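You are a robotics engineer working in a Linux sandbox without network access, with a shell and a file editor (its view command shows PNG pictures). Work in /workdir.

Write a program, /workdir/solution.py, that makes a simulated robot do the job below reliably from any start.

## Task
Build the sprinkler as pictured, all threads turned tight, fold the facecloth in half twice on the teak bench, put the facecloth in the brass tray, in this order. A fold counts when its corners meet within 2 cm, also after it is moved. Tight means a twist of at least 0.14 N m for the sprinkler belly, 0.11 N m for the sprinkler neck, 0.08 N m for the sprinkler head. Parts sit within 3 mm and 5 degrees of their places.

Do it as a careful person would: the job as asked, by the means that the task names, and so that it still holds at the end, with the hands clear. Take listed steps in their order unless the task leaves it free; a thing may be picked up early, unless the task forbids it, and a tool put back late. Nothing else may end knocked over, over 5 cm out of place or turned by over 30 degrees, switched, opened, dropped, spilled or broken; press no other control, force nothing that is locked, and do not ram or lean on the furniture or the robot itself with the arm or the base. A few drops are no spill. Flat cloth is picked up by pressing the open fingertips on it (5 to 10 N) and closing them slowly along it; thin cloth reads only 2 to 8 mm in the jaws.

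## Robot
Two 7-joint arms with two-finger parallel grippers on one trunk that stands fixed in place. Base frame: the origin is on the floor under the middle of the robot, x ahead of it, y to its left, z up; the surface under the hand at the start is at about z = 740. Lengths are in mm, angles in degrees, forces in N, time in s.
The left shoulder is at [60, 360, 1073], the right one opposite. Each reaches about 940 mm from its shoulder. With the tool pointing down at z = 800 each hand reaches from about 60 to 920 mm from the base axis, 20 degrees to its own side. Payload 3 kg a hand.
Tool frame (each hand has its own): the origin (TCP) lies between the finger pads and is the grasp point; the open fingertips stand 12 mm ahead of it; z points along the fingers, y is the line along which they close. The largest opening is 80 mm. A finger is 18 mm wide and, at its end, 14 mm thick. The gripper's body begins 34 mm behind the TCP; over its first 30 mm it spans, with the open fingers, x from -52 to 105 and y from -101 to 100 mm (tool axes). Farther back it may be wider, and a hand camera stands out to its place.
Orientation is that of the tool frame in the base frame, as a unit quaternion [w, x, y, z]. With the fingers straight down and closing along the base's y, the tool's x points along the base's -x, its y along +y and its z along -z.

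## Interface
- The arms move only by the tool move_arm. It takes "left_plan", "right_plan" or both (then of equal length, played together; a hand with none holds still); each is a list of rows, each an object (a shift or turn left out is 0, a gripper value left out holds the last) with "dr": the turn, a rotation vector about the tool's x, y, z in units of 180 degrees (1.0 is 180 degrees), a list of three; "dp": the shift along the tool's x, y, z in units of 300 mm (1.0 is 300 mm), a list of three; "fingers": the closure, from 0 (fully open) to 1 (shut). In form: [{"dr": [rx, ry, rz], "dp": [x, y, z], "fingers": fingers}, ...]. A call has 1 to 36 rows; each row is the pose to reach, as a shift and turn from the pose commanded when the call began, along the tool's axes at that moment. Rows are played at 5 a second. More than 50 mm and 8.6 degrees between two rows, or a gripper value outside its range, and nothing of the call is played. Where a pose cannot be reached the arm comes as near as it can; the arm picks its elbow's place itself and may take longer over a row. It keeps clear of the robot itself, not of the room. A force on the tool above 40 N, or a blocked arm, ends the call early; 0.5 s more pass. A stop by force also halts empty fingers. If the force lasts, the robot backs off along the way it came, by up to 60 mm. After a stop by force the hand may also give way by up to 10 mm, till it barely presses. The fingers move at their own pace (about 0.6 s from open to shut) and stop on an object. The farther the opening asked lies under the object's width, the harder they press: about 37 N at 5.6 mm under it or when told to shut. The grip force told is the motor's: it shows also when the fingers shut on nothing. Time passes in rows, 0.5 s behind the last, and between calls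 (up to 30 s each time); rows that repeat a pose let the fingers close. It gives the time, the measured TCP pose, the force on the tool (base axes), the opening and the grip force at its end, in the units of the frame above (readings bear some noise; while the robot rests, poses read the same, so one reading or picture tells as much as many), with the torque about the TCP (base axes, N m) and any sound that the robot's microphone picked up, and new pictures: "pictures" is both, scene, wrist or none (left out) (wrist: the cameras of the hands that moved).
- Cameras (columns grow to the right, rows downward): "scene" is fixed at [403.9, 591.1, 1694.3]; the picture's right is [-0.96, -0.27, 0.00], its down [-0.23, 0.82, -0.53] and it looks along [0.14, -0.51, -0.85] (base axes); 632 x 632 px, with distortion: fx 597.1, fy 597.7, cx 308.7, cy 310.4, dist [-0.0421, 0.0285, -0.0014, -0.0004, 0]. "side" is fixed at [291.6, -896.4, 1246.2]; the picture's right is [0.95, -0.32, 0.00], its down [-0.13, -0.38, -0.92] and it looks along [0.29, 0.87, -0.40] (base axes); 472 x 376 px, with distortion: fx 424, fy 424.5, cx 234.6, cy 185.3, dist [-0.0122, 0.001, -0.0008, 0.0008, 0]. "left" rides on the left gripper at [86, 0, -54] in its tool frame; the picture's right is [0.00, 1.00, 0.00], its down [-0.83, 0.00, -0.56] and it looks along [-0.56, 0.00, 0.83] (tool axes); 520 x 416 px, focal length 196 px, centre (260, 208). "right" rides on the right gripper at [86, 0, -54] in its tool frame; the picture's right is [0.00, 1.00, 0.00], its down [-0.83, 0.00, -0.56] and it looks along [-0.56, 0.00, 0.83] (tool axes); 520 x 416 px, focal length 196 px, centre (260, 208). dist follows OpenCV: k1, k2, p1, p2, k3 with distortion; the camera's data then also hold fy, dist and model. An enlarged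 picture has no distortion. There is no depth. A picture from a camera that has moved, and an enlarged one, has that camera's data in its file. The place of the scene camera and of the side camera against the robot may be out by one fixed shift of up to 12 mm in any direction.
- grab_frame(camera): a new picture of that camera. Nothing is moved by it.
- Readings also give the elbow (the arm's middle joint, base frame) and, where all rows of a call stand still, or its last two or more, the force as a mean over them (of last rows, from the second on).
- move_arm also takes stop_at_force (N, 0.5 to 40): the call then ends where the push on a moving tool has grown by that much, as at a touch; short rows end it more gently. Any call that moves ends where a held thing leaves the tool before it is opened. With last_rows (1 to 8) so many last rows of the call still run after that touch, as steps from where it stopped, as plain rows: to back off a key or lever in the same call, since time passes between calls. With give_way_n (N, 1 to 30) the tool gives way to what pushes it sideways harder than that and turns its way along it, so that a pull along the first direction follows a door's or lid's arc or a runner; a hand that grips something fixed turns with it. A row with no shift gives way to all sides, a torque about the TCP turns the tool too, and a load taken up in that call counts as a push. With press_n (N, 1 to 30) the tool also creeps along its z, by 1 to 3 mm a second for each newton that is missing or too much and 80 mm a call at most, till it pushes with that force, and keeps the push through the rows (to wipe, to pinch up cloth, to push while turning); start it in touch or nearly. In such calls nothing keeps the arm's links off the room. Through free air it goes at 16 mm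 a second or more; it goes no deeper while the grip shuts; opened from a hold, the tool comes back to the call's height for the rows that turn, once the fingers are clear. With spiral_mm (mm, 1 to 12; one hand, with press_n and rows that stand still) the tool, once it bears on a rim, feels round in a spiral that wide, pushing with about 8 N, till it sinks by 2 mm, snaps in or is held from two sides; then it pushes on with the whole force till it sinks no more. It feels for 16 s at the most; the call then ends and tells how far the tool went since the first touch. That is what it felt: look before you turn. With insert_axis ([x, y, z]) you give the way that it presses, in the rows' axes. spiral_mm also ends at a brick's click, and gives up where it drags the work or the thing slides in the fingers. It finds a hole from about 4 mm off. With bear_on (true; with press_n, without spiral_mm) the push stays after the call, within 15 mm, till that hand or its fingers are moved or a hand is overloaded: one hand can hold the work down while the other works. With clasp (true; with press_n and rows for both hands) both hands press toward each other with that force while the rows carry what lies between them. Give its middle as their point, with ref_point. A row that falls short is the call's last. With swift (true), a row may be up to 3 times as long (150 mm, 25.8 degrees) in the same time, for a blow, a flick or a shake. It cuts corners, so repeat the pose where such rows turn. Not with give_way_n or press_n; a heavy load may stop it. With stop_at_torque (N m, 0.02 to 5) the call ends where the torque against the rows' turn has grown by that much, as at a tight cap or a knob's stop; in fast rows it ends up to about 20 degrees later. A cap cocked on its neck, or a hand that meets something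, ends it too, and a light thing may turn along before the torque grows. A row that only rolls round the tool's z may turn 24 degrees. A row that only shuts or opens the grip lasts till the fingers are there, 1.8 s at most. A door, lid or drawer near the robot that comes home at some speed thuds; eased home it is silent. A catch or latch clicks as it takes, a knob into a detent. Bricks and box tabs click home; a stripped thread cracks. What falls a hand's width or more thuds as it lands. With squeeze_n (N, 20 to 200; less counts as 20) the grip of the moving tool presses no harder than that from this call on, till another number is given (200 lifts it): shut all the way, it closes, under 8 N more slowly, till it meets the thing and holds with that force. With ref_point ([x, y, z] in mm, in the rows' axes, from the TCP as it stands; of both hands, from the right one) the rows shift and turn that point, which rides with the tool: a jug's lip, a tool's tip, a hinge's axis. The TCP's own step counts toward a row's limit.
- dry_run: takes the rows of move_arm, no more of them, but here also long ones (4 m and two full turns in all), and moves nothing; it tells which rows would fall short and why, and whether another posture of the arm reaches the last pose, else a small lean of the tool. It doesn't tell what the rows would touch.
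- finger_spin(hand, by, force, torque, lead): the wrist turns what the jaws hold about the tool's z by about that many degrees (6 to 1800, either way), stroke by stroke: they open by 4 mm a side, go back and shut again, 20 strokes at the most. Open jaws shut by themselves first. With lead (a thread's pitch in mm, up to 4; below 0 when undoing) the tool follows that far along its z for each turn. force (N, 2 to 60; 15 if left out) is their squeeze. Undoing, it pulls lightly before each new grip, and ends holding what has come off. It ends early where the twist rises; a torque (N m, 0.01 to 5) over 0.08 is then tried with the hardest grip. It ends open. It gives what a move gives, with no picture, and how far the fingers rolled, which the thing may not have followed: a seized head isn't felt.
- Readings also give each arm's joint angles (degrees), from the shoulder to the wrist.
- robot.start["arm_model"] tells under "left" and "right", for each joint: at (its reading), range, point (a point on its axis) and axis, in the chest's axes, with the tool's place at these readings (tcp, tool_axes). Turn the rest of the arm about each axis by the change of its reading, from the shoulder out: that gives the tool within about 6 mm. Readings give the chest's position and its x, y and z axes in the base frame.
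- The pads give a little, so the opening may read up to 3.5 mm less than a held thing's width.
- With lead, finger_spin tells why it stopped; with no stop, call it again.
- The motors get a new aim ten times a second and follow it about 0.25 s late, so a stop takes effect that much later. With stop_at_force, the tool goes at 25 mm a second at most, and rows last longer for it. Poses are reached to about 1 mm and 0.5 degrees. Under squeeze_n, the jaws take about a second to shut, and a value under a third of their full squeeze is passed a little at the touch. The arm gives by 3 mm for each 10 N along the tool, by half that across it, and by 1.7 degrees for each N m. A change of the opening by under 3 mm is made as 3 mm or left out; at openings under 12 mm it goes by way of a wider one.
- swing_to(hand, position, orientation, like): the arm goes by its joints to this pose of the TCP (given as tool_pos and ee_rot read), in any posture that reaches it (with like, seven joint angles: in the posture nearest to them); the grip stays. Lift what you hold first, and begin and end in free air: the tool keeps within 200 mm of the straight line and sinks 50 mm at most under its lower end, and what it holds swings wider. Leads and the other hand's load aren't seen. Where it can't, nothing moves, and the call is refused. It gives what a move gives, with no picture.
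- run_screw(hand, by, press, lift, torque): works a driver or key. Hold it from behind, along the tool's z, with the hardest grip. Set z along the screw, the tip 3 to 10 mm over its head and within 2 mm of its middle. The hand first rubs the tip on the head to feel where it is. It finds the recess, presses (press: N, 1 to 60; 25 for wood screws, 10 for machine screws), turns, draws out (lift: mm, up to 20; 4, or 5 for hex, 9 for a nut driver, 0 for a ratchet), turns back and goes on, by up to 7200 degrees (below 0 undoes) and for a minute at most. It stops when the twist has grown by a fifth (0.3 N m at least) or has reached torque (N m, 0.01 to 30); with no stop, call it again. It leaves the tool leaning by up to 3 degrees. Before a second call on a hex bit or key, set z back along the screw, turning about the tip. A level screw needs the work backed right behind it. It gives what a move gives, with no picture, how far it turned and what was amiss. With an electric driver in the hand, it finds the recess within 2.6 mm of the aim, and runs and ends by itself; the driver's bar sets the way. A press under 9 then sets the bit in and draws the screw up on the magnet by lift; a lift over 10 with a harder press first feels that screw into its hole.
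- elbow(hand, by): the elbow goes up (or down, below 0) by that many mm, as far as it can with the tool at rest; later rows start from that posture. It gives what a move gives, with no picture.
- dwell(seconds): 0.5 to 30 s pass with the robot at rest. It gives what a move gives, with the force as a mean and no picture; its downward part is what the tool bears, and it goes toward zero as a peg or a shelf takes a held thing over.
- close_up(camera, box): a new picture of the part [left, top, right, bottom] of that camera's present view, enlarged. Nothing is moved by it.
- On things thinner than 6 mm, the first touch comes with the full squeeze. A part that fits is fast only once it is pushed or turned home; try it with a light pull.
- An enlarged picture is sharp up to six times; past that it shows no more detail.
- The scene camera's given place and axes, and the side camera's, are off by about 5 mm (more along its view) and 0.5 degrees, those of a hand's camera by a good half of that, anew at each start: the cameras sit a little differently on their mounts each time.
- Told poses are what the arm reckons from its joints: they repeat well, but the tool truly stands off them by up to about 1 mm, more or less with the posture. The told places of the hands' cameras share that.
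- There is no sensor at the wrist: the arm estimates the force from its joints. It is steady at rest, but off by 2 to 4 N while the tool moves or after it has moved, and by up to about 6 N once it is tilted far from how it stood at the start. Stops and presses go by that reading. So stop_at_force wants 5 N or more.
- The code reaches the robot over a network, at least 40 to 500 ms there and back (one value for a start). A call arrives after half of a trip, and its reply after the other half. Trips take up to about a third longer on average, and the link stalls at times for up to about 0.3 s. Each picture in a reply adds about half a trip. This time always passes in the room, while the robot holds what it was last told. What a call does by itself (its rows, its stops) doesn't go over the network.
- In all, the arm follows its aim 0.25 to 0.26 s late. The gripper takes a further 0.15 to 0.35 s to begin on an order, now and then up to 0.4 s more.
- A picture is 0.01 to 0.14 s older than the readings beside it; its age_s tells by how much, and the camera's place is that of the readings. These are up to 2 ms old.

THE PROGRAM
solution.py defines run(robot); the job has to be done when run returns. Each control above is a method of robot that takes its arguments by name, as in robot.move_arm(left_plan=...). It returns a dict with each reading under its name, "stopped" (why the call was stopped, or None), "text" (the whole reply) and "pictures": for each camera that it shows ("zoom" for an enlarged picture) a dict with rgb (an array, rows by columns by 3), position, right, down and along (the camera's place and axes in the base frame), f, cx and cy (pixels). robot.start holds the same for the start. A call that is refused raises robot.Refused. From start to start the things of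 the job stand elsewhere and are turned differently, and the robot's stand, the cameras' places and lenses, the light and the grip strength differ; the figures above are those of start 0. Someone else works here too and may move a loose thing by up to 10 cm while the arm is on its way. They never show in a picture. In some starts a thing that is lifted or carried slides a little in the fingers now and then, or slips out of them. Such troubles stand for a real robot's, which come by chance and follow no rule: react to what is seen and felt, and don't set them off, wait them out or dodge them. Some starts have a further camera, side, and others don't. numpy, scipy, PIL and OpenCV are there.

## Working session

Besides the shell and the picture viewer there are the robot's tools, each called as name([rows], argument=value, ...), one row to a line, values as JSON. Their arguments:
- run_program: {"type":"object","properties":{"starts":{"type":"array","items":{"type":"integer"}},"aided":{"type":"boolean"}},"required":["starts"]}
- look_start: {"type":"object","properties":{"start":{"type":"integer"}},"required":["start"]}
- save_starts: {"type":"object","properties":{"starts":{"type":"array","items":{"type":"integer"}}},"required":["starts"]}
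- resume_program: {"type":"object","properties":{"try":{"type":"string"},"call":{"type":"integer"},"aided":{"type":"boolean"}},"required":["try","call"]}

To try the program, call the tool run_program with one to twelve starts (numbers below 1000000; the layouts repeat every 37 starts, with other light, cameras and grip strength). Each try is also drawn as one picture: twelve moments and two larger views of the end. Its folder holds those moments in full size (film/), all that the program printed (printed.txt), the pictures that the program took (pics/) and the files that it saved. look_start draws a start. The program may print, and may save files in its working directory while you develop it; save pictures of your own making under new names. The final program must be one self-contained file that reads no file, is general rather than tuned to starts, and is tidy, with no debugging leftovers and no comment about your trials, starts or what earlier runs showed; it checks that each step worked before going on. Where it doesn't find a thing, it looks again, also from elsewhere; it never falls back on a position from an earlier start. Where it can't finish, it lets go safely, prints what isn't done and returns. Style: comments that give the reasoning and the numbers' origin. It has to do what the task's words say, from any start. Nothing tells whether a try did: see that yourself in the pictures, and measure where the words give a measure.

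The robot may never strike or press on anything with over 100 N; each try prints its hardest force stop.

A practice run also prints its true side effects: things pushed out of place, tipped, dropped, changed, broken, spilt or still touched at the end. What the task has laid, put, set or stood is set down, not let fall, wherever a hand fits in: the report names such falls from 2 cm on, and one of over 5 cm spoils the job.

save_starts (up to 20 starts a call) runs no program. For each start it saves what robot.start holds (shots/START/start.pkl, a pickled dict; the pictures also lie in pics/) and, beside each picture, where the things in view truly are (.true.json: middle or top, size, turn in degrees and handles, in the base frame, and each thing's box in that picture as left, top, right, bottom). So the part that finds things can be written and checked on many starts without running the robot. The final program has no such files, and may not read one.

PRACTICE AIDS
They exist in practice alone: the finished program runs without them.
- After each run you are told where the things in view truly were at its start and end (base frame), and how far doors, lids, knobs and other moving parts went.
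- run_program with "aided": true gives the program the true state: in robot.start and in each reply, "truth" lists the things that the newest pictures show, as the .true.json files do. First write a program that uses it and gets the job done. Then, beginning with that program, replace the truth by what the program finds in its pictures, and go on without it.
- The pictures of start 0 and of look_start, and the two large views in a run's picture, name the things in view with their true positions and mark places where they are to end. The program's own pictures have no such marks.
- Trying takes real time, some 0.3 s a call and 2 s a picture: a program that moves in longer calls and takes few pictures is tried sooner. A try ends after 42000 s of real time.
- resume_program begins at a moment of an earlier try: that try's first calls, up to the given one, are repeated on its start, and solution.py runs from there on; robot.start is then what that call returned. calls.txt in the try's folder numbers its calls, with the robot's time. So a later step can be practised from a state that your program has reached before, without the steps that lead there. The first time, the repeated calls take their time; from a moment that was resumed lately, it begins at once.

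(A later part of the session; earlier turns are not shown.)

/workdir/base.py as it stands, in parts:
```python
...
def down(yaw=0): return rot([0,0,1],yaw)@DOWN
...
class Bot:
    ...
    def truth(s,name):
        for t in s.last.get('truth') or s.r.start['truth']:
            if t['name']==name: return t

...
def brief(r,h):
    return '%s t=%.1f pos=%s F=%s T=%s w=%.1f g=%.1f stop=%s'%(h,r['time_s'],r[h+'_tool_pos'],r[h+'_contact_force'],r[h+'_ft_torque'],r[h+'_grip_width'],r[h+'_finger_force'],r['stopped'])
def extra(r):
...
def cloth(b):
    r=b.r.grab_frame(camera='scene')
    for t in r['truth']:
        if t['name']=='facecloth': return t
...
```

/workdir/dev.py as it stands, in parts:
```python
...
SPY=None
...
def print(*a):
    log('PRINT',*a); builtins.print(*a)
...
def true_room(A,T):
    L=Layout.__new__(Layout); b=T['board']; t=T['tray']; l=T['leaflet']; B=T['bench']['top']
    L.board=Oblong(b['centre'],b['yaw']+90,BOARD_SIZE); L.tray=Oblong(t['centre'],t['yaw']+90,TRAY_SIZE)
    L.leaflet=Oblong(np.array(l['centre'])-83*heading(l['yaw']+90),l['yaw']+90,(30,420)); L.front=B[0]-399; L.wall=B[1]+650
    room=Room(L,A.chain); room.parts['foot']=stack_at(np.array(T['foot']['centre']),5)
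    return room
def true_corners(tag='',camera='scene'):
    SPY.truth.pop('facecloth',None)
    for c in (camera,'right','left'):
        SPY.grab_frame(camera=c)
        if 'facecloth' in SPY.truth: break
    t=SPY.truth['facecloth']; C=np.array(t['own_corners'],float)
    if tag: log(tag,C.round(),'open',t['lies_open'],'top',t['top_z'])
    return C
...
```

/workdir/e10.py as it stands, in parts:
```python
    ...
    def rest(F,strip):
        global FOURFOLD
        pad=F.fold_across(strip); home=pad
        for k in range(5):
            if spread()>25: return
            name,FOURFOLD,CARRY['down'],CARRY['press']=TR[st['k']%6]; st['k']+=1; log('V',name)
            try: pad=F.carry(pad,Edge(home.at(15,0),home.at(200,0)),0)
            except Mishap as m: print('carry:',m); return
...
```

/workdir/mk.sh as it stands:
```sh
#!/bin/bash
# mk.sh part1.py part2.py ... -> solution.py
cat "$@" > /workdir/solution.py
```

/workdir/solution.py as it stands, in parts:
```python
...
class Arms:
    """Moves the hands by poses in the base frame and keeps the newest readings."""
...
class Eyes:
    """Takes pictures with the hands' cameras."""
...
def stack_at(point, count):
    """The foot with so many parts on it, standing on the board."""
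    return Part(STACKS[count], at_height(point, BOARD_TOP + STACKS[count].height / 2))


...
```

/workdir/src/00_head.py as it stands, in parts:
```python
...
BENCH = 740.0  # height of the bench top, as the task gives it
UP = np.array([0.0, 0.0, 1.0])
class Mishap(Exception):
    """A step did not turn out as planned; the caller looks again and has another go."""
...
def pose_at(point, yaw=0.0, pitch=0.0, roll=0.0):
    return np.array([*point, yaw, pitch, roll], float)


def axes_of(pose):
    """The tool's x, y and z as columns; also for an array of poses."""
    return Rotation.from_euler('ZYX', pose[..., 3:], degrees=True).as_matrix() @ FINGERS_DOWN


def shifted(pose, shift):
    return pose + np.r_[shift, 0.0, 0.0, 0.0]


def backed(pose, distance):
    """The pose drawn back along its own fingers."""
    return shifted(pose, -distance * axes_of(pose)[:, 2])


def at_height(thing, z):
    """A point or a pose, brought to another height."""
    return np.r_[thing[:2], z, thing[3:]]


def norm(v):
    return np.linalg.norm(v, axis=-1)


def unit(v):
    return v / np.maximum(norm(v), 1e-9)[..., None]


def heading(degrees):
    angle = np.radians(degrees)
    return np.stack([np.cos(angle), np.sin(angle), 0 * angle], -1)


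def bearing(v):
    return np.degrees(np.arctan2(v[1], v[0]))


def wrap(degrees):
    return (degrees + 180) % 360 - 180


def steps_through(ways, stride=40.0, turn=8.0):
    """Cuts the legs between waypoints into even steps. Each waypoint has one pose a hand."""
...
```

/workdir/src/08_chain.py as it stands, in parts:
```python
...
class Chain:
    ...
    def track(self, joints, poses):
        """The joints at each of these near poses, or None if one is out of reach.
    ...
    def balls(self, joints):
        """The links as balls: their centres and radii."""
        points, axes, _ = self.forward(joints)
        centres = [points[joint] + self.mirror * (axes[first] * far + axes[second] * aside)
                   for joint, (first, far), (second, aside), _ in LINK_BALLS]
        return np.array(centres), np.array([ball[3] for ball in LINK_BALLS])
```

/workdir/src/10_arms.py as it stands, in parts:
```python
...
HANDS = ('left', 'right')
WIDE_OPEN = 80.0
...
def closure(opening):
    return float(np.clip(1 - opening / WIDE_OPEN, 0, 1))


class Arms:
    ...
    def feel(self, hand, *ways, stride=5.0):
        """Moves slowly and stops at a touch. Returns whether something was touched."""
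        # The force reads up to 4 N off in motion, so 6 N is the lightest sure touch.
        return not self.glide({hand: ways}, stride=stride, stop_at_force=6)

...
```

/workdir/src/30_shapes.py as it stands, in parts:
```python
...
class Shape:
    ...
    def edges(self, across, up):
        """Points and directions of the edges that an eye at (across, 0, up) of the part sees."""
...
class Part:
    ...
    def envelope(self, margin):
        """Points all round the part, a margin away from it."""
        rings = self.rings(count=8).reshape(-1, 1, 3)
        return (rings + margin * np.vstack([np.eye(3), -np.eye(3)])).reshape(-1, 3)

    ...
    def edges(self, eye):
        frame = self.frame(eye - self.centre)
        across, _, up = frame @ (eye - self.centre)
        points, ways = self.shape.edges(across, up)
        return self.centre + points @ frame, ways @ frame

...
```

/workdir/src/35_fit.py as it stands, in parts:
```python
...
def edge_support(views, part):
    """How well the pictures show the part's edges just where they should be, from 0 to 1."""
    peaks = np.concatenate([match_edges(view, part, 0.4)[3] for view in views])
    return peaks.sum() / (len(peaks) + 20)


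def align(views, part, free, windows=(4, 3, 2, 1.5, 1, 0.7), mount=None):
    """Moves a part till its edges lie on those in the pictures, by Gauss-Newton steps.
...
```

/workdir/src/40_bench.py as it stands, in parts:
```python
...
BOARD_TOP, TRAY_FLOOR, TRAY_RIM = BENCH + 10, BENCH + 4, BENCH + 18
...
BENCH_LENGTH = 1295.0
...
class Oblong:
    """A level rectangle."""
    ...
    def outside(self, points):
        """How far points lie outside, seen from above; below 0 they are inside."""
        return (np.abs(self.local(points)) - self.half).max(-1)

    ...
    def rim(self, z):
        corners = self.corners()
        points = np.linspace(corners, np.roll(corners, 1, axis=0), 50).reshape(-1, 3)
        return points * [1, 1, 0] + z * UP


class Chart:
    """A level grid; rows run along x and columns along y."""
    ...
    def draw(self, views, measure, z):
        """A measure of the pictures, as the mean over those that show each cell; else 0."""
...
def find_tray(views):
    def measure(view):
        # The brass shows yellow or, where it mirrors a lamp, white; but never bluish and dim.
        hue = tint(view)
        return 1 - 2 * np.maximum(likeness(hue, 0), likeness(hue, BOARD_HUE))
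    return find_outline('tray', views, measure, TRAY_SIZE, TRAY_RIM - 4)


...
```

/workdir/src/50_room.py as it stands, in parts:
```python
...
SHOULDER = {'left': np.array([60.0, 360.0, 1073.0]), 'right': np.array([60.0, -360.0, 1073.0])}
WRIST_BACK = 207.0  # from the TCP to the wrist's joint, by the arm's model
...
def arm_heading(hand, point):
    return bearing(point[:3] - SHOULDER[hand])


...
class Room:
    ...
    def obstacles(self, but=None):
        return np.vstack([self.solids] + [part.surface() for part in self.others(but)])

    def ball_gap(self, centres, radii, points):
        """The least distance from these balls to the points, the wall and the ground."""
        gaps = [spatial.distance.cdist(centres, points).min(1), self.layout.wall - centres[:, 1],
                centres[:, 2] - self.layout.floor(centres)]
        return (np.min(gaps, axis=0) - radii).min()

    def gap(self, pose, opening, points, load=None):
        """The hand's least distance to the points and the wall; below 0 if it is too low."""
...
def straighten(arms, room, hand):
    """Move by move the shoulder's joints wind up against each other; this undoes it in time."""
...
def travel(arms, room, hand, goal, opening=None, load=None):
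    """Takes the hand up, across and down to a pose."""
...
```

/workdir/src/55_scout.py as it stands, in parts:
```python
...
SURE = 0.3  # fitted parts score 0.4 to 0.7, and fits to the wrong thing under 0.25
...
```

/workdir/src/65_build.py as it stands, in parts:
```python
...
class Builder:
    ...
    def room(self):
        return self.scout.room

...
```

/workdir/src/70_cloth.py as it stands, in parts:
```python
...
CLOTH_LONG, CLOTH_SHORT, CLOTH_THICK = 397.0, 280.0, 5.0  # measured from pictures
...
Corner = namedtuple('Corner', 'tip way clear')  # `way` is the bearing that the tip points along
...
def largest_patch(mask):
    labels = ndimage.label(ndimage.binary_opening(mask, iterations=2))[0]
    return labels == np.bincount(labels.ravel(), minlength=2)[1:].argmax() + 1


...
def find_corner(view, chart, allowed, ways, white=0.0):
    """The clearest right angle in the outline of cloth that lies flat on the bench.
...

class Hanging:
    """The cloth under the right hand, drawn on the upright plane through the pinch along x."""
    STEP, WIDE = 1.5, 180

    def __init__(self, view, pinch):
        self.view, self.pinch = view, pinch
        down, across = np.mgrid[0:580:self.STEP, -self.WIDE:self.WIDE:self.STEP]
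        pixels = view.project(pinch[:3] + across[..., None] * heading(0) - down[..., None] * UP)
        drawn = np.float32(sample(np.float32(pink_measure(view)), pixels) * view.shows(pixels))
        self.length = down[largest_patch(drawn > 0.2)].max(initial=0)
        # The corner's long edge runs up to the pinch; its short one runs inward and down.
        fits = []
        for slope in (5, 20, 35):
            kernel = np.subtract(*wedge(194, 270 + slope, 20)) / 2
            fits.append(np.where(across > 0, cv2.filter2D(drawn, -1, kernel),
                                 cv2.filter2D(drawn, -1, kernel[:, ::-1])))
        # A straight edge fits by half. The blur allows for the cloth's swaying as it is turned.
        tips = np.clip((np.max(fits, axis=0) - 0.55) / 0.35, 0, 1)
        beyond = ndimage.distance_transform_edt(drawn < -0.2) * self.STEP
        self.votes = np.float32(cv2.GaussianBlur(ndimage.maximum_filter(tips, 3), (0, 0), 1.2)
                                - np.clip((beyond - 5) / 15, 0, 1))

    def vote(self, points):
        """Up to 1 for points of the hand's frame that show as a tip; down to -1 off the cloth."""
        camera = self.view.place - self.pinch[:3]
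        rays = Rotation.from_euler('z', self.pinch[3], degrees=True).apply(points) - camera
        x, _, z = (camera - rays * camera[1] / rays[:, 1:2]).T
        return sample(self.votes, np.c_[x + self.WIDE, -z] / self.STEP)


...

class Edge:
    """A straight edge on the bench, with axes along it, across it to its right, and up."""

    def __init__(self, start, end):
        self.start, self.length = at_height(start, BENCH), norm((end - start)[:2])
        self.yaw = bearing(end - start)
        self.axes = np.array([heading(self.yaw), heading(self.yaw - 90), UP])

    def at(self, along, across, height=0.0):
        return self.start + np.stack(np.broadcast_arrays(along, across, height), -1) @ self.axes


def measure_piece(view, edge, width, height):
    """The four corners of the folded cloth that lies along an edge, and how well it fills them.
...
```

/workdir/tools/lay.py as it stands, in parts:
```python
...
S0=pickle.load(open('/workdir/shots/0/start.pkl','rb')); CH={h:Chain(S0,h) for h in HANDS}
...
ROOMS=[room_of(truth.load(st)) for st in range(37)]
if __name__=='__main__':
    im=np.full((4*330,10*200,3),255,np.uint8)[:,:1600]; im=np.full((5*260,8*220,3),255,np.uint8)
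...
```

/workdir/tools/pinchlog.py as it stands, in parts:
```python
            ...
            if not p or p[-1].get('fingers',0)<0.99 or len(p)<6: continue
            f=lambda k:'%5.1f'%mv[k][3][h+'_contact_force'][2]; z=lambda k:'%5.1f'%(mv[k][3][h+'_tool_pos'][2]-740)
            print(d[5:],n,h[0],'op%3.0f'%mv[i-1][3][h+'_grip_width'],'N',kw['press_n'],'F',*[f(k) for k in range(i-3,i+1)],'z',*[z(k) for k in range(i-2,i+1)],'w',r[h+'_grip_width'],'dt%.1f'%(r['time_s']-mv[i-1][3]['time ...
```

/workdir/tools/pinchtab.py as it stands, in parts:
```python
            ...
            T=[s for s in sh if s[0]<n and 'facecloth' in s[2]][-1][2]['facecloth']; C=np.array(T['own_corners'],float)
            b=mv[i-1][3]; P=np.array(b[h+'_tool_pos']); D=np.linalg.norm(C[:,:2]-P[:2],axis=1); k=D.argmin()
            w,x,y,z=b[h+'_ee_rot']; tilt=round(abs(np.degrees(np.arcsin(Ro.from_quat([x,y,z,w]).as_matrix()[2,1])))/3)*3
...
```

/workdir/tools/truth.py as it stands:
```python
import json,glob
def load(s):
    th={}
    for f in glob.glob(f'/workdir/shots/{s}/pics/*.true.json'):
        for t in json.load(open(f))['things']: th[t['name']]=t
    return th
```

```bash
cd /workdir && cp src/75_fold.py old_75_fold_037.txt && cp src/70_cloth.py old_70_cloth_037.txt
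python3 - <<'E'
import re
s=open('src/70_cloth.py').read()
a=s.index('class Hanging:'); b=s.index('class Edge:')
open('src/70_cloth.py','w').write(s[:a]+s[b:])
E
cat > src/75_fold.py <<'E'


# ---------------------------------------------------------------- folding the facecloth
# Every pinch is made at a corner that lies flat on the bench. Drawn along by one corner, the cloth
# trails the opposite one. Spread between those two and laid down, it shows the other two. Spread
# by a long edge and laid down, it has the other long edge straight; taken up by that, it is laid
# down again and folded back on itself. The right hand alone makes the second fold.
PARK = {hand: pose_at(SHOULDER[hand] + [530, 0, 20]) for hand in HANDS}
STRIP_YAW, TRAIL_YAW = -20.0, -35.0  # slanted, so that the right arm reaches past the left hand
FULL_STRETCH = 770.0  # from shoulder to wrist with the fingers down; dry runs fall short at 800
# A pinch: the jaws' opening, how far in from the edge it is made, its tilt and push, and the
# widths that the jaws then read. The inner finger stands on the cloth; the tilt brings the outer
# one down beside it, where it pushes the edges of all layers up. With both fingers on the cloth
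# and close together, only the top layer is gathered.
Pinch = namedtuple('Pinch', 'opening inset tilt push least most')
TOPMOST = Pinch(30, 0, 0, 7, 1.5, 30)
SINGLE = Pinch(36, 18, 4, 8, 3.3, 9)
DOUBLE = Pinch(50, 22, 7, 10, 6.6, 14)
FOURFOLD = Pinch(80, 38, 9, 10, 15, 30)
FROM_CORNER = 14.0  # along the edge; the 18 mm finger then stands fully on the cloth
CARRY = dict(across=50, down=[(25, 65, 0), (0, 33, 0)])


def leaned(hand, pose, least=0, level=False):
    """The pose, leant toward the shoulder by as much as the arm needs to reach it.

    If the fingertips are to stay level with each other, it is leant about their line only.
    """
    away = heading(arm_heading(hand, pose) - pose[3])
    way = np.r_[0, 0, 0, 0, -np.sign(away[0]), 0] if level else np.r_[0, 0, 0, 0, -away[0], away[1]]
    for lean in range(least, 32, 2):
        if norm(backed(pose + lean * way, WRIST_BACK)[:3] - SHOULDER[hand]) < FULL_STRETCH:
            break
    return pose + lean * way


def check(condition, otherwise):
    if not condition:
        raise Mishap(otherwise)


class Folder:
    """Folds the facecloth twice between the tray and the bench's right end, and lays it in the tray."""

    def __init__(self, arms, eyes, room):
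        self.arms, self.eyes, self.room = arms, eyes, room
        self.front, self.end = room.layout.front, room.layout.wall - BENCH_LENGTH
        self.calibrated = False
        self.attempt = 0
        self.layered = False  # whether corners may lie on one another, so that a pinch takes both
        self.trailing = None  # the corner that was last seen to trail

    def fold(self):
        """Returns whether the cloth lies folded in the tray. After a mishap it starts afresh."""
        for self.attempt in range(12):
            try:
                self.spread_out()
                self.put_in_tray(self.fold_across(self.fold_lengthwise()))
                return True
            except Mishap as mishap:
                print(f'Facecloth: {mishap}.')
        return False

    def spread_out(self):
        """Gets the cloth from any state to lie with one long edge straight and clear."""
        self.let_go()
        if not self.calibrated:
            self.calibrate()
        self.take_diagonal()
        self.take_long_edge()
        self.lay_out()

    def holds(self, hand):
        return TOPMOST.least < self.arms.width(hand) < TOPMOST.most - 2

    def go(self, hand, pose, opening=None):
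        travel(self.arms, self.room, hand, pose, opening)

    def calibrate(self):
        """Measures how the right camera sits on its hand, with the sprinkler as the mark."""
        stack = self.room.parts['foot']
        spot = at_height(stack.centre + [-60, -260, 0], 1060)
        views = []
        for turn in (-25, 25):
            self.go('right', pose_at(spot, bearing(stack.centre - spot) + turn), WIDE_OPEN)
            views.append(self.eyes.closer('right', stack.envelope(18)))
        mount = np.zeros(6)
        align(views, stack, (0, 0, 0, 0), (12, 8, 6, 4, 3, 2, 1.5, 1, 0.7, 0.7), mount)
        log('  mount right', mount[:3], np.degrees(mount[3:]), edge_support(views, stack))
        if edge_support(views, stack) > SURE:  # else the told place, some 3 mm off, has to do
            self.eyes.mount['right'] = mount
        self.calibrated = True

    def pinch(self, hand, pose, inward, pinch):
        """Presses the open fingertips on the cloth and closes them. Returns whether they hold it.

        `pose` stands on the cloth's edge; `inward` is the bearing from there into the cloth.
        """
        arms, inward = self.arms, heading(inward)
        side = np.sign(axes_of(pose)[:, 1] @ inward)
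        pose = at_height(pose, BENCH + 16) + np.r_[pinch.inset * inward, 0, 0, side * pinch.tilt]
        pose = leaned(hand, pose, level=True)
        # The tray is light: a finger that hooks its rim would drag it away.
        tips = pose[:3] + np.linspace(-1, 1, 9)[:, None] * (pinch.opening / 2 + 14) * inward
        check(np.abs(self.room.layout.tray.outside(tips)).min() > 12, "it lies too near the tray's rim")
        arms.move(hand, at_height(pose, BENCH + 80), opening=pinch.opening)
        arms.feel(hand, at_height(pose, BENCH + 8))
        arms.grip([hand], pinch.opening, press_n=pinch.push)
        pressed = arms.pose(hand)[2] - BENCH
        for _ in range(3):  # a fold that shifts between the jaws ends the call early
            width = min(arms.width(hand), pinch.opening)
            openings = np.r_[np.linspace(width, 0, int(width / 5) + 1), [0] * 4]
            if arms.play({hand: [{'fingers': closure(opening)} for opening in openings]}, press_n=pinch.push):
                break
        log('  pinched', hand, pinch.opening, 'z', pressed, arms.pose(hand)[2] - BENCH, 'w', arms.width(hand), 'lean', pose[4])
        if pinch.least < arms.width(hand) < pinch.most:
            return True
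        self.release([hand], pinch.opening)
        return False

    def release(self, hands, opening):
        """Opens the jaws slowly, and rises slowly till the cloth has slid off the fingers."""
        arms = self.arms
        openings = np.r_[np.arange(max(map(arms.width, hands)) + 6, opening, 7), opening, opening]
        arms.play({hand: [{'fingers': closure(step)} for step in openings] for hand in hands})
        arms.move_all({hand: [shifted(arms.pose(hand), UP * rise) for rise in (35, 110)] for hand in hands}, stride=15)

    def let_go(self):
        """Sets down what the hands hold, and parks the left one."""
        arms = self.arms
        holding = [hand for hand in HANDS if self.holds(hand)]
        if holding:
            arms.glide({hand: [at_height(arms.pose(hand), min(arms.pose(hand)[2], BENCH + 60))] for hand in holding},
                       stride=15)
            self.release(holding, 48)
        for hand in HANDS:
            arms.glide({hand: [leaned(hand, at_height(arms.pose(hand), max(arms.pose(hand)[2], BENCH + 200)))]})
        self.go('left', PARK['left'], WIDE_OPEN)
        straighten(arms, self.room, 'left')

    def strip_edge(self):
        """Where the open edge of the first fold is to lie: as far left as the tray lets it."""
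        start = np.array([max(self.front + 80, 370), 0, 0])  # nearer, the right arm is too bent
        edge = Edge(start, start + heading(STRIP_YAW))
        past = ((self.room.layout.tray.corners() - edge.start) @ edge.axes[1]).max() + 42
        start = edge.start + [0, past / edge.axes[1, 1], 0]
        return Edge(start, start + CLOTH_LONG * edge.axes[0])

    def trail_line(self):
        """The line that the cloth is drawn along: its sides then stay off the tray."""
        start = self.strip_edge().at(0, 45)
        return Edge(start, start + 420 * heading(TRAIL_YAW))

    def corner_near(self, hand, spot, reach, ways):
        square = Oblong(spot, 0, (2 * reach + 80,) * 2)
        chart = Chart(spot - reach - 45, spot + reach + 45, 1.5)
        return find_corner(self.eyes.closer(hand, square.corners()), chart,
                           norm(chart.points(BENCH) - spot) < reach, ways)

    def take_corner(self, hand, corner, yaws):
        """Pinches a corner, closing square to one of its edges. Returns whether it is held.

        Of the four yaws that do so, each try takes the one nearest to its entry in `yaws`.
        """
        for wished in yaws:
            yaw = wished + (corner.way + 90 - wished) % 90 - 45
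            self.arms.move(hand, leaned(hand, pose_at(corner.tip + UP * 140, yaw), level=True), opening=WIDE_OPEN)
            corner = self.corner_near(hand, corner.tip, 30, corner.way + np.arange(-21, 22, 3))
            probe('corner', corner)
            if corner.clear < 0.6:
                return False
            inward, along = sorted(corner.way + np.array([135, 225]), key=lambda way: abs(heading(way) @ heading(yaw)))
            yaw += (inward - yaw) % 180 - 90
            if self.pinch(hand, pose_at(corner.tip + FROM_CORNER * heading(along), yaw), inward, SINGLE):
                return True
        return False

    def find_heap(self):
        """Looks at the cloth from above. Returns the picture, a chart, and on that the cloth and
        the places where the jaws can come down."""
        straighten(self.arms, self.room, 'right')
        aside = heading(137 * self.attempt) * min(15 * self.attempt, 30)
        self.go('right', pose_at(np.array([self.front + 300, self.end + 230, 1100]) + aside, pitch=15), WIDE_OPEN)
        view = self.eyes.whole('right')
        chart = Chart((self.front - 40, self.end - 150), (self.front + 640, self.end + 720), 1.5)
        points = chart.points(BENCH)
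        heap = largest_patch(chart.draw([view], pink_measure, BENCH + 10) > 0.2)
        check(heap.sum() > 3000, 'the cloth was not seen')
        # The jaws must come down within reach, on the bench or in the tray, not astride its rim.
        out = norm(points - at_height(SHOULDER['right'], BENCH))
        level = np.abs(self.room.layout.tray.outside(points)) > 40
        return view, chart, heap, level & (points[..., 0] > self.front + 25) & (300 < out) & (out < 800)

    def pick_up(self):
        """Lifts the cloth by a corner, or else by its top layer alone, so that it falls open."""
        view, chart, heap, level = self.find_heap()
        points = chart.points(BENCH)
        allowed = level & (ndimage.distance_transform_edt(~heap) * chart.step < 45)  # the hem is not pink
        if self.trailing:
            allowed &= norm(points - self.trailing.tip) < 60
        corner = find_corner(view, chart, allowed, range(-180, 180, 6), white=0.5)
        log('  heap', heap.sum(), corner.tip, corner.way, corner.clear, 'layered', self.layered)
        by_corner = not self.layered and corner.clear > 0.6
        self.trailing, self.layered = None, False
        # With its camera outside the corner, the hand has its body over the least cloth.
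        yaw = np.clip(wrap(corner.way + 180 - 45) + 45, -40, 130)
        if by_corner:
            self.go('right', leaned('right', pose_at(corner.tip + UP * 170, yaw)))
        if not (by_corner and self.take_corner('right', corner, (yaw, yaw + 90 * np.sign(45.5 - yaw)))):
            self.take_top_layer(chart, heap, level)
        # Rising over the heap's middle takes the cloth up without dragging it about.
        pose = self.arms.pose('right')
        over = [leaned('right', pose_at(at_height((points[heap].mean(0) + pose[:3]) / 2, z), pose[3]))
                for z in (1000, 1180, 1260)]
        self.arms.move('right', *over, stride=25)

    def take_top_layer(self, chart, heap, level):
        points, depth = chart.points(BENCH), ndimage.distance_transform_edt(heap) * level * chart.step
        # Held off its middle, the cloth hangs with one corner lower than the rest.
        middle, inner = points[heap].mean(0), points[depth >= min(35, 0.8 * depth.max())]
        for k, opening in enumerate((30, 40, 50, 60)):
            spot = inner[((inner - middle) @ heading(150 + 137 * (self.attempt + k))).argmax()]
            yaw = 70 - 45 * ((self.attempt + k) % 3)
            self.go('right', leaned('right', pose_at(spot + UP * 170, yaw)))
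            if self.pinch('right', pose_at(spot, yaw), yaw + 90, TOPMOST._replace(opening=opening)):
                return
        raise Mishap('the pinches missed it')

    def take_diagonal(self):
        """Draws the cloth down with the right hand; the left one takes the corner that trails."""
        arms, line = self.arms, self.trail_line()
        self.pick_up()
        arms.move('right', pose_at(line.at(-130, 0, 520), arms.pose('right')[3]), stride=25)
        # The corner hangs some 460 mm down. It touches at a slant and is drawn on, lest it tuck under.
        arms.move('right', *[leaned('right', pose_at(line.at(along, 0, height), line.yaw + 180)) for along, height in (
            (-110, 490), (60, 415), (230, 330), (340, 240), (410, 130))], stride=20)
        check(self.holds('right'), 'it slipped from the hand')
        self.go('left', leaned('left', pose_at(line.at(20, -40, 220), line.yaw)), WIDE_OPEN)
        corner = self.corner_near('left', line.at(70, 0), 150, line.yaw + 180 + np.arange(-60, 61, 5))
        log('  trailing', (corner.tip - line.start) @ line.axes.T, corner.way - line.yaw - 180, corner.clear)
        probe('trail', line)
        check(corner.clear > 0.6, 'no corner trailed')
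        self.trailing = corner
        check(norm((arms.pose('right')[:3] - corner.tip)[:2]) > 270, 'it did not hang by a corner')
        check(self.take_corner('left', corner, (-45, -45, -80)), 'the pinches missed the trailing corner')
        self.trailing = None

    def both(self, edge, span, *stations):
        """Ways for both hands, a span apart along an edge, through (across, height) stations."""
        # Held high, the left hand leans back to keep out of the right forearm's way.
        return {hand: [leaned(hand, pose_at(edge.at((edge.length + side * span) / 2, across, height), edge.yaw + turn),
                              lean * (height > 190)) for across, height in stations]
                for hand, side, turn, lean in (('left', -1, 0, 14), ('right', 1, 180, 0))}

    def span(self):
        return norm((self.arms.pose('left') - self.arms.pose('right'))[:3])

    def stretch(self, edge, station, widest):
        """Takes the hands to a station, and apart till the cloth pulls. Returns a span just short of that."""
        arms = self.arms
        arms.move_all(self.both(edge, self.span() - 10, station), stride=20)
        taut = not arms.glide(self.both(edge, widest, station), stride=1.5, stop_at_force=6)
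        log('  stretched', taut, self.span(), [arms.reply[hand + '_contact_force'] for hand in HANDS], [arms.width(hand) for hand in HANDS])
        probe('stretched', edge)
        check(taut and all(map(self.holds, HANDS)), 'it slipped from a hand')
        return self.span() - 8

    def take_long_edge(self):
        """Lays the cloth down from its diagonal; the right hand changes to the next corner."""
        arms, line = self.arms, self.trail_line()
        arms.move_all({hand: [leaned(hand, shifted(arms.pose(hand), UP * 100))] for hand in HANDS}, stride=20)
        span = self.stretch(line, (-60, 340), 480)
        # The two free corners hang 229 mm under the diagonal, each a third of the way from one end.
        arms.move_all(self.both(line, span, (-125, 285), (-115, 255), (-50, 228), (35, 185), (105, 120), (115, 55)), stride=20)
        self.release(['right'], 48)
        arms.move('right', leaned('right', pose_at(line.at(290, -40, 170), 180)), opening=WIDE_OPEN)
        corner = self.corner_near('right', line.at(210 - span / 2 + 305, -75), 90, line.yaw + 80 + np.arange(-35, 36, 5))
        log('  third', (corner.tip - line.start) @ line.axes.T, corner.way - line.yaw - 80, corner.clear)
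        probe('third', line)
        check(corner.clear > 0.6 and self.take_corner('right', corner, (165, 165, 120)), 'no third corner could be taken')
        # The fourth corner may lie over this edge. Held steep and slack, the edge sheds it.
        left = arms.pose('left')
        toward = unit((arms.pose('right') - left)[:3] * [1, 1, 0])
        arms.move('right', *[leaned('right', pose_at(left[:3] + out * toward + UP * rise, 170))
                             for out, rise in ((320, 100), (240, 230), (230, 260))], stride=20)
        arms.robot.dwell(seconds=1)
        probe('steep', line)

    def find_tail(self, within):
        """The trailing edge, if it lies straight: a corner that is tucked under makes it shorter."""
        edge = self.strip_edge()
        near, far = [self.corner_near(hand, edge.at(along + 10, 15), 75, edge.yaw + way + np.arange(-30, 31, 3))
                     for hand, along, way in (('left', 0, 135), ('right', CLOTH_LONG, 45))]
        tail = Edge(near.tip, far.tip)
        log('  tail', (near.tip - edge.start) @ edge.axes.T, (far.tip - edge.start) @ edge.axes.T, tail.length,
            near.way - tail.yaw - 135, far.way - tail.yaw - 45, near.clear, far.clear)
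        probe('tail', tail)
        return tail if min(near.clear, far.clear) > 0.6 and abs(tail.length - CLOTH_LONG) < within else None

    def lay_tail(self, span, within):
        """Draws the hanging cloth down to the right till its lower edge lies straight. Returns that."""
        arms, edge = self.arms, self.strip_edge()
        # Set down steeply, the edge would tuck under; the farther it is drawn, the surer a tuck rolls out.
        for sooner in (0, 15, 30, 45):
            arms.move_all(self.both(edge, span, (-25 - sooner, 305), (-25 - sooner, 288)), stride=15)
            arms.move_all(self.both(edge, span, (-sooner, 268), (60, 246), (115, 205), (130, 130)), stride=25)
            check(all(map(self.holds, HANDS)), 'it slipped from a hand')
            tail = self.find_tail(within)
            if tail:
                return tail
            arms.move_all(self.both(edge, span, (80, 230), (20, 305)), stride=20)
        raise Mishap('its edge did not come to lie straight')

    def lay_out(self):
        """Spreads the long edge between the hands, lays the cloth down and lets go."""
        arms, edge = self.arms, self.strip_edge()
        span = self.stretch(edge, (40, 330), 410)
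        check(span > 310, 'the hands did not hold a long edge')
        self.lay_tail(span, 20)
        # Let go this far out, the upper part falls clear of the edge.
        arms.move_all(self.both(edge, span, (195, 100), (200, 55)), stride=20)
        self.release(HANDS, SINGLE.opening)

    def take_tail(self):
        """Pinches both corners of the straight edge. Returns that edge."""
        arms = self.arms
        for _ in range(4):
            arms.move_all(self.both(self.strip_edge(), CLOTH_LONG - 2 * FROM_CORNER, (90, 160)))
            tail = self.find_tail(20)
            check(tail, 'its edge did not come to lie straight')
            arms.move_all(self.both(tail, tail.length - 2 * FROM_CORNER, (0, 100)))
            if self.pinch('left', pose_at(tail.at(FROM_CORNER, 0), tail.yaw), tail.yaw - 90, SINGLE):
                if self.pinch('right', pose_at(tail.at(tail.length - FROM_CORNER, 0), tail.yaw + 180), tail.yaw - 90, SINGLE):
                    return tail
                self.release(['left'], SINGLE.opening)
        raise Mishap('the pinches missed its corners')

    def fold_lengthwise(self):
        """Takes the cloth up by the straight edge and lays that on the other. Returns the open edge."""
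        arms = self.arms
        tail = self.take_tail()
        span = tail.length - 2 * FROM_CORNER - 2
        arms.move_all(self.both(tail, span, (45, 60), (70, 200), (15, 305)), stride=20)
        tail = self.lay_tail(span, 11)
        self.layered = True
        # Let go just over the lower layer, the pinched rim flips out 26 mm beyond the jaws. The
        # upper layer is laid a little toward the robot: in the second fold it has the shorter way.
        aim = Edge(tail.at(-6, 26), tail.at(tail.length - 6, 26))
        arms.move_all(self.both(aim, span, (25, 65), (0, 38), (0, 26)), stride=10)
        self.release(HANDS, SINGLE.opening)
        arms.move('left', pose_at(tail.at(FROM_CORNER, -170, 330), tail.yaw), PARK['left'])
        return self.inspect(tail, 2 * CLOTH_THICK)

    def inspect(self, edge, height):
        """Looks straight down on the folded cloth. Returns its open edge, if the layers match."""
        width = CLOTH_SHORT / 2
        self.arms.move('right', pose_at(edge.at(edge.length / 2, width / 2, 200), edge.yaw + 90, 15), opening=WIDE_OPEN)
        view = self.eyes.closer('right', edge.at([-40, edge.length + 40], [[-40], [width + 40]]).reshape(-1, 3))
        corners, full = measure_piece(view, edge, width, height)
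        log('  piece', corners, full, 'L', corners[[1, 3], 0] - corners[[0, 2], 0], 'W', corners[2:, 1] - corners[:2, 1])
        probe('piece', edge)
        return Edge(edge.at(*corners[0]), edge.at(*corners[1]))

    def fold_across(self, strip):
        """Lays the strip's far end on its near end. Returns the open edge of the pad."""
        arms, across = self.arms, 30
        for _ in range(3):
            yaw = strip.yaw + 90
            arms.move('right', pose_at(strip.at(strip.length - DOUBLE.inset, across, 150), yaw))
            if self.pinch('right', pose_at(strip.at(strip.length, across), yaw), strip.yaw + 180, DOUBLE):
                break
            strip = self.inspect(strip, 2 * CLOTH_THICK)
        else:
            raise Mishap('the pinch missed a layer')
        # The end goes over in an arch, a little lower than would pull at the fold.
        arms.move('right', pose_at(strip.at(strip.length - 55, across, 60), yaw),
                  pose_at(strip.at(strip.length / 2, across, 150), yaw), stride=12)
        # The pinch has drawn the whole strip along a little, so its near corner is found anew.
        near = self.corner_near('right', strip.at(20, -5), 30, strip.yaw + 135 + np.arange(-9, 10, 3))
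        log('  near', (near.tip - strip.start) @ strip.axes.T, near.clear)
        check(near.clear > 0.6, 'its near corner was not seen')
        pad = Edge(near.tip, near.tip + CLOTH_LONG / 2 * strip.axes[0])
        probe('arch', pad)
        land, aside = 50, across + 7
        arms.move('right', pose_at(pad.at(land + 30, aside, 75), yaw), pose_at(pad.at(land, aside, 36), yaw), stride=12)
        self.release(['right'], DOUBLE.opening)
        return self.inspect(pad, 4 * CLOTH_THICK)

    def put_in_tray(self, pad):
        """Takes the pad by its open end, which keeps the corners together, and lays it in the tray."""
        arms, layout = self.arms, self.room.layout
        straighten(arms, self.room, 'right')
        self.go('right', pose_at(at_height(layout.tray.centre, 1060) + [0, -80, 0], 70))
        layout.tray = find_tray([self.eyes.whole('right')])
        start = layout.tray.centre + np.array([-pad.length, CLOTH_SHORT / 2]) / 2 @ layout.tray.axes
        self.carry(pad, Edge(start, start + pad.length * layout.tray.axes[0]), TRAY_FLOOR - BENCH)

    def carry(self, pad, place, floor):
        arms, across = self.arms, CARRY['across']
        self.go('right', pose_at(pad.at(pad.length / 2, across, 200), pad.yaw + 90))
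        for _ in range(3):
            pad = self.inspect(pad, 4 * CLOTH_THICK)
            if self.pinch('right', pose_at(pad.at(0, across), pad.yaw + 90), pad.yaw, FOURFOLD):
                break
        else:
            raise Mishap('the pinch missed a layer')
        hang = CLOTH_LONG / 2 - FOURFOLD.inset - FOURFOLD.opening / 2 + 35
        arms.move('right', *[pose_at(pad.at(along, across, height), pad.yaw + 90)
                             for along, height in ((FOURFOLD.inset + 15, 70), (FOURFOLD.inset + hang - 50, hang + 60))], stride=12)
        probe('lifted', pad)
        end = CLOTH_LONG / 2
        inset = end - hang + 15
        arms.move('right', *[pose_at(place.at(along, across, height), place.yaw + 90) for along, height in (
            (end + 10, hang + 60), (end + 10, hang + 15), (end - 50, hang - 25))], stride=20)
        arms.move('right', *[pose_at(place.at(inset + along, across, floor + height), place.yaw + 90, 0, roll)
                             for along, height, roll in CARRY['down']], stride=12)
        probe('down', place)
        self.release(['right'], FOURFOLD.opening)
        return self.inspect(Edge(place.start, place.at(end, 0)), floor + 4 * CLOTH_THICK)
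E
cat > tools/reach.py <<'E'
# offline: runs the Folder's choreography on a fake robot that only tracks the joints. usage: reach.py [layouts] [D along]
exec(open('/workdir/tools/lay.py').read().split("if __name__")[0])
def probe(*a): pass
def log(*a): pass
DA=float(sys.argv[2]) if len(sys.argv)>2 else 50
class FA:
    def __init__(s,room):
        s.room=room; s.chain=CH; s.p={h:pose_at(S0[h+'_tool_pos']) for h in HANDS}; s.q={h:CH[h].told.copy() for h in HANDS}; s.w={h:80 for h in HANDS}; s.robot=s; s.worst={}; s.pts=room.obstacles(); s.tag=''; s.reply={h+k:0 for h in HANDS for k in('_finger_force','_contact_force')}
    def dwell(s,**k): pass
    def pose(s,h): return s.p[h].copy()
    def joints(s,h): return s.q[h]
    def width(s,h): return s.w[h]
    def note(s,k,v):
        import inspect
        if v<s.worst.get(k,(1e9,))[0]: s.worst[k]=(round(v),'/'.join([f.function for f in inspect.stack(0) if f.function in dir(Folder) and f.function not in('go','spread_out')][:2]),*s.p['left'][:3].round().astype(int).tolist(),*s.p['right'][:3].round().astype(int).tolist())
    def glide(s,ways,**k):
        if 'stop_at_force' in k:
            a=np.array([s.p[h] for h in HANDS]); b=np.array([ways[h][0] for h in HANDS]); d0=norm((a[0]-a[1])[:3]); d1=norm((b[0]-b[1])[:3]); t=(d1-40-d0)/(d1-d0)
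            s.move_all({h:[p] for h,p in zip(HANDS,a+(b-a)*t)}); return False
        s.move_all(ways); return True
    def move_all(s,ways,opening=None,**k):
        hands=list(ways); pts=np.array([[s.p[h],*ways[h]] for h in hands]).swapaxes(0,1)
        for st in steps_through(pts,40,10):
            for h,p in zip(hands,st):
                q=CH[h].track(s.q[h],p[None])
                if q is None: s.note('FAIL '+h,-norm(backed(p,207)[:3]-SHOULDER[h]))
                else: s.q[h]=q[0]
                s.p[h]=p; s.note('reach '+h,800-norm(backed(p,207)[:3]-SHOULDER[h]))
                s.note('link',s.room.ball_gap(*CH[h].balls(s.q[h]),s.pts))
                if p[2]>800: s.note('hand',s.room.gap(p,40,s.pts))
            B=[CH[h].balls(s.q[h]) for h in HANDS]
            B=[(np.vstack([c,s.p[h][:3]+np.array([[0,-65,-65],[0,65,-65],[65,0,-70]])@axes_of(s.p[h]).T]),np.r_[r,42,42,45]) for (c,r),h in zip(B,HANDS)]
            s.note('arms',(spatial.distance.cdist(B[0][0],B[1][0])-B[0][1][:,None]-B[1][1]).min())
    def move(s,h,*w,**k): s.move_all({h:w},**k)
    def feel(s,h,*w,**k): s.move(h,*[at_height(x,max(x[2],755)) for x in w]); return False
    def grip(s,*a,**k): pass
    def play(s,*a,**k): return True
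    def unwind(s,h): s.q[h]=CH[h].track(CH[h].told,steps_through([pose_at(S0[h+'_tool_pos']),s.p[h]]))[-1]; s.note('unwound',0)
def check(*a): pass
class F2(Folder):
    def holds(s,h): return False
    def pinch(s,h,*a): s.arms.w[h]=a[2].least+1; Folder.pinch(s,h,*a); return True
    def find_tail(s,*k): return s.strip_edge()
    def pick_up(s):
        s.go('right',pose_at((s.front+300,s.end+230,1100),pitch=15)); s.take_corner('right',Corner(np.array([s.front+350,s.end+200,740]),36,1),[130]); s.arms.move('right',leaned('right',pose_at((s.front+310,s.end+170,1260),s.arms.pose('right')[3])))
    def inspect(s,edge,h):
        try: Folder.inspect(s,edge,h)
        except AttributeError: pass
        return edge
    def corner_near(s,h,spot,reach,ways): return Corner(s.trail_line().at(DA,0) if reach==150 else spot,np.mean(ways),1)
class FE:
    def closer(s,*a): return None
    def whole(s,*a): return None
for k in (map(int,sys.argv[1].split(',')) if len(sys.argv)>1 and sys.argv[1]!='all' else range(37)):
    R=ROOMS[k]; A=FA(R); F=F2(A,FE(),R); find_tray=lambda v:R.layout.tray; F.calibrated=True
    try:
        F.spread_out(); F.put_in_tray(F.fold_across(F.fold_lengthwise())); F.let_go()
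    except Mishap as e:
        import traceback; print('MISHAP',e,[f.name for f in traceback.extract_tb(e.__traceback__)][1:])
    lim={'reach left':15,'reach right':15,'link':40,'hand':35,'arms':50}
    print(k,{a:b for a,b in A.worst.items() if b[0]<lim.get(a,1)})
E
time python3 tools/reach.py 28,24,4,25,11,30,21,5,10,9
```

```text
28 {}
24 {}
4 {'unwound': (0, 'put_in_tray', 590, 360, 1093, 590, -360, 1093), 'FAIL right': (-355, 'carry/put_in_tray', 590, 360, 1093, 409, -310, 755)}
25 {'arms': (44, 'take_diagonal', 394, -255, 1060, 690, -512, 870)}
11 {}
30 {}
21 {'unwound': (0, 'put_in_tray', 590, 360, 1093, 590, -360, 1093)}
5 {}
10 {'hand': (30, 'let_go', 530, 234, 1010, 628, -269, 999), 'unwound': (0, 'put_in_tray', 590, 360, 1093, 590, -360, 1093)}
9 {}
real	0m5.764s
user	0m5.690s
sys	0m0.113s
```

```bash
cd /workdir && cat src/08_chain.py | sed -n 1,64p; python3 - <<'E'
s=open('/workdir/src/75_fold.py').read()
s=s.replace("arms.move('right', pose_at(line.at(-130, 0, 520), arms.pose('right')[3]), stride=25)","arms.move('right', pose_at(line.at(-130, 0, 520), line.yaw + 180), stride=25, turn=6)")
open('/workdir/src/75_fold.py','w').write(s)
E
sed -i "s/if q is None: s.note('FAIL '+h,-norm(backed(p,207)\[:3\]-SHOULDER\[h\]))/if q is None: s.note('FAIL '+h,-norm(backed(p,207)[:3]-SHOULDER[h])); s.worst['q']=(0,s.q[h].round().tolist(),p.round().tolist())/" tools/reach.py; python3 tools/reach.py all | grep -v '{}' | cut -c1-330;  python3 tools/reach.py 28,24,4,9,22,3,25 130 | cut -c1-330; python3 tools/reach.py 28,24,4,9,22,3,25,30,5 -30 | cut -c1-330
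```

```text
# ---------------------------------------------------------------- the arms' joints and links
# Balls that fill the links, measured from pictures: the joint that they count from (0 is the
# shoulder's), two (joint's axis, distance) steps from it, and the radius. The forearm bows out
# to one side of the wrist.
LINK_BALLS = [
    (2, (2, 50), (3, 0), 62), (3, (3, 55), (4, 0), 58), (3, (3, -55), (4, 0), 58),  # elbow
    (4, (4, 310), (5, 0), 60), (4, (4, 230), (5, 0), 60), (4, (4, 160), (5, -50), 50),  # forearm
    (4, (4, 85), (5, -85), 42), (4, (4, 0), (5, -82), 54), (4, (4, 0), (5, -30), 54),
    (4, (4, 0), (5, 8), 52), (6, (6, 140), (5, 0), 52), (6, (6, 90), (5, 0), 50),  # wrist
    (6, (6, 35), (5, 0), 52)]


class Chain:
    """One arm's kinematics, from the model that the robot tells. Angles are in degrees."""

    def __init__(self, start, hand):
        model = start['arm_model'][hand]
        chest, turn = np.array(start['chest position']), np.array(start['chest axes'])
        self.mirror = 1 if hand == 'left' else -1  # the right arm is the left one's mirror image
        self.told = np.array(model['at'], float)
        self.low, self.high = np.array(model['range'], float).T
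        self.points = chest + np.array([*model['point'], model['tcp']]) @ turn
        self.axes = unit(np.array(model['axis']) @ turn)
        self.tool = (np.array(model['tool_axes']) @ turn).T

    def forward(self, joints):
        """A point on each joint's axis and, last, the TCP; the joints' axes; the tool's axes."""
        turns = Rotation.from_rotvec(self.axes * (joints - self.told)[:, None], degrees=True).as_matrix()
        points, axes, turn = self.points.copy(), self.axes.copy(), np.eye(3)
        for k in range(7):
            axes[k] = turn @ self.axes[k]
            turn = turn @ turns[k]
            points[k + 1] = points[k] + turn @ (self.points[k + 1] - self.points[k])
        return points, axes, turn @ self.tool

    def track(self, joints, poses):
        """The joints at each of these near poses, or None if one is out of reach.

        The robot, too, turns its joints as little as it can, which sets where the elbow goes.
        """
        postures = []
        low, high = np.minimum(self.low + 3, joints - 1), np.maximum(self.high - 3, joints + 1)
        for pose, wanted in zip(poses, axes_of(poses)):
            for _ in range(6):
                points, axes, tool = self.forward(joints)
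                miss = np.r_[(pose[:3] - points[7]) / 300, np.cross(tool.T, wanted.T).sum(0) / 2]
                if norm(miss) < 0.005:
                    break
                slopes = np.c_[np.cross(axes, points[7] - points[:7]) / 300, axes]
                step = slopes @ np.linalg.solve(slopes.T @ slopes + 1e-4 * np.eye(6), miss)
                joints = joints + np.degrees(step)
            if norm(miss) > 0.005 or (joints < low).any() or (joints > high).any():
                return None
            postures.append(joints)
        return postures

    def balls(self, joints):
        """The links as balls: their centres and radii."""
        points, axes, _ = self.forward(joints)
        centres = [points[joint] + self.mirror * (axes[first] * far + axes[second] * aside)
                   for joint, (first, far), (second, aside), _ in LINK_BALLS]
        return np.array(centres), np.array([ball[3] for ball in LINK_BALLS])
0 {'hand': (33, 'let_go', 530, 234, 1010, 628, -269, 999)}
1 {'hand': (31, 'let_go', 530, 234, 1010, 628, -269, 999)}
2 {'hand': (30, 'let_go', 530, 234, 1010, 628, -269, 999)}
10 {'hand': (30, 'let_go', 530, 234, 1010, 628, -269, 999)}
13 {'hand': (30, 'let_go', 530, 234, 1010, 628, -269, 999)}
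20 {'hand': (30, 'let_go', 530, 234, 1010, 628, -269, 999)}
25 {'arms': (36, 'take_diagonal', 394, -255, 1060, 690, -512, 870)}
36 {'hand': (32, 'let_go', 530, 234, 1010, 628, -269, 999)}
28 {'reach left': (8, 'pinch/pinch', 575, -351, 755, 784, -501, 870), 'FAIL left': (-792, 'pinch/pinch', 575, -351, 788, 784, -501, 870), 'q': (0, [42.0, 86.0, 31.0, 34.0, -24.0, 36.0, -25.0], [575.0, -351.0, 755.0, -80.0, -30.0, 4.0])}
24 {}
4 {'arms': (43, 'stretch/take_long_edge', 450, -284, 1080, 672, -440, 1080)}
9 {}
22 {}
3 {}
25 {'arms': (36, 'take_diagonal', 394, -255, 1060, 690, -512, 870)}
28 {}
24 {}
4 {}
9 {}
22 {}
3 {}
25 {'arms': (36, 'take_diagonal', 394, -255, 1060, 690, -512, 870)}
30 {}
5 {}
```

```bash
cd /workdir && python3 - <<'E'
s=open('/workdir/src/75_fold.py').read()
s=s.replace("for lean in range(least, 32, 2):","for lean in range(least, 26 if level else 32, 2):")
open('/workdir/src/75_fold.py','w').write(s)
E
cat > ef.py <<'E'
def probe(tag,o):
    if tag in('tail','piece','corner','trail','third') and 'facecloth' in SPY.truth: C=np.array(SPY.truth['facecloth']['own_corners'],float)
    else:
        try: C=true_corners('','scene' if tag in('stretched','steep') else 'right')
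        except KeyError: return
    if tag=='corner': k=norm(C-o.tip).argmin(); log('   corner',o.tip[:2],o.way,o.clear,'T',k,(C[k]-o.tip).round()); return
    d=spatial.distance.squareform(spatial.distance.pdist(C[:,:2])); t=SPY.truth['facecloth']
    log('   T',tag,((C-o.start)@o.axes.T).round(),'max',d.max().round(),'open',t['lies_open'],'top',t['top_z']-BENCH)
def dev_folder(R):
    A=Arms(R); E=Eyes(A); T=dict(R.truth)
    if 'leaflet' not in T: T['leaflet']=dict(centre=[T['board']['centre'][0]+400,T['board']['centre'][1],0],yaw=-90)
    room=true_room(A,T); foot=room.parts['foot']=stack_at(np.array(T['foot']['centre']),0)
    views=[]; spot=at_height(foot.centre+[-60,150,0],1040); b=bearing(foot.centre-spot)
    for d in (-25,25):
        A.move('left',pose_at(spot,b+d)); views.append(E.closer('left',foot.envelope(18)))
    m=np.zeros(6); align(views,foot,(0,0,0,0),(12,8,6,4,3,2,1.5,1,0.7,0.7),m); E.mount['left']=m
    return Folder(A,E,room)
def attempts(F,n,rest=lambda F:F.put_in_tray(F.fold_across(F.fold_lengthwise()))):
    for F.attempt in range(n):
        try: F.spread_out(); rest(F); return True
        except Mishap as m: print('Facecloth:',m)
E
cat > e11.py <<'E'
@guarded
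def run(R):
    F=dev_folder(R); attempts(F,2,lambda F:F.fold_lengthwise())
E
./mk.sh src/*.py dev.py ef.py e11.py && python3 -c "import ast;ast.parse(open('solution.py').read())"
```

```text
(no output)
```

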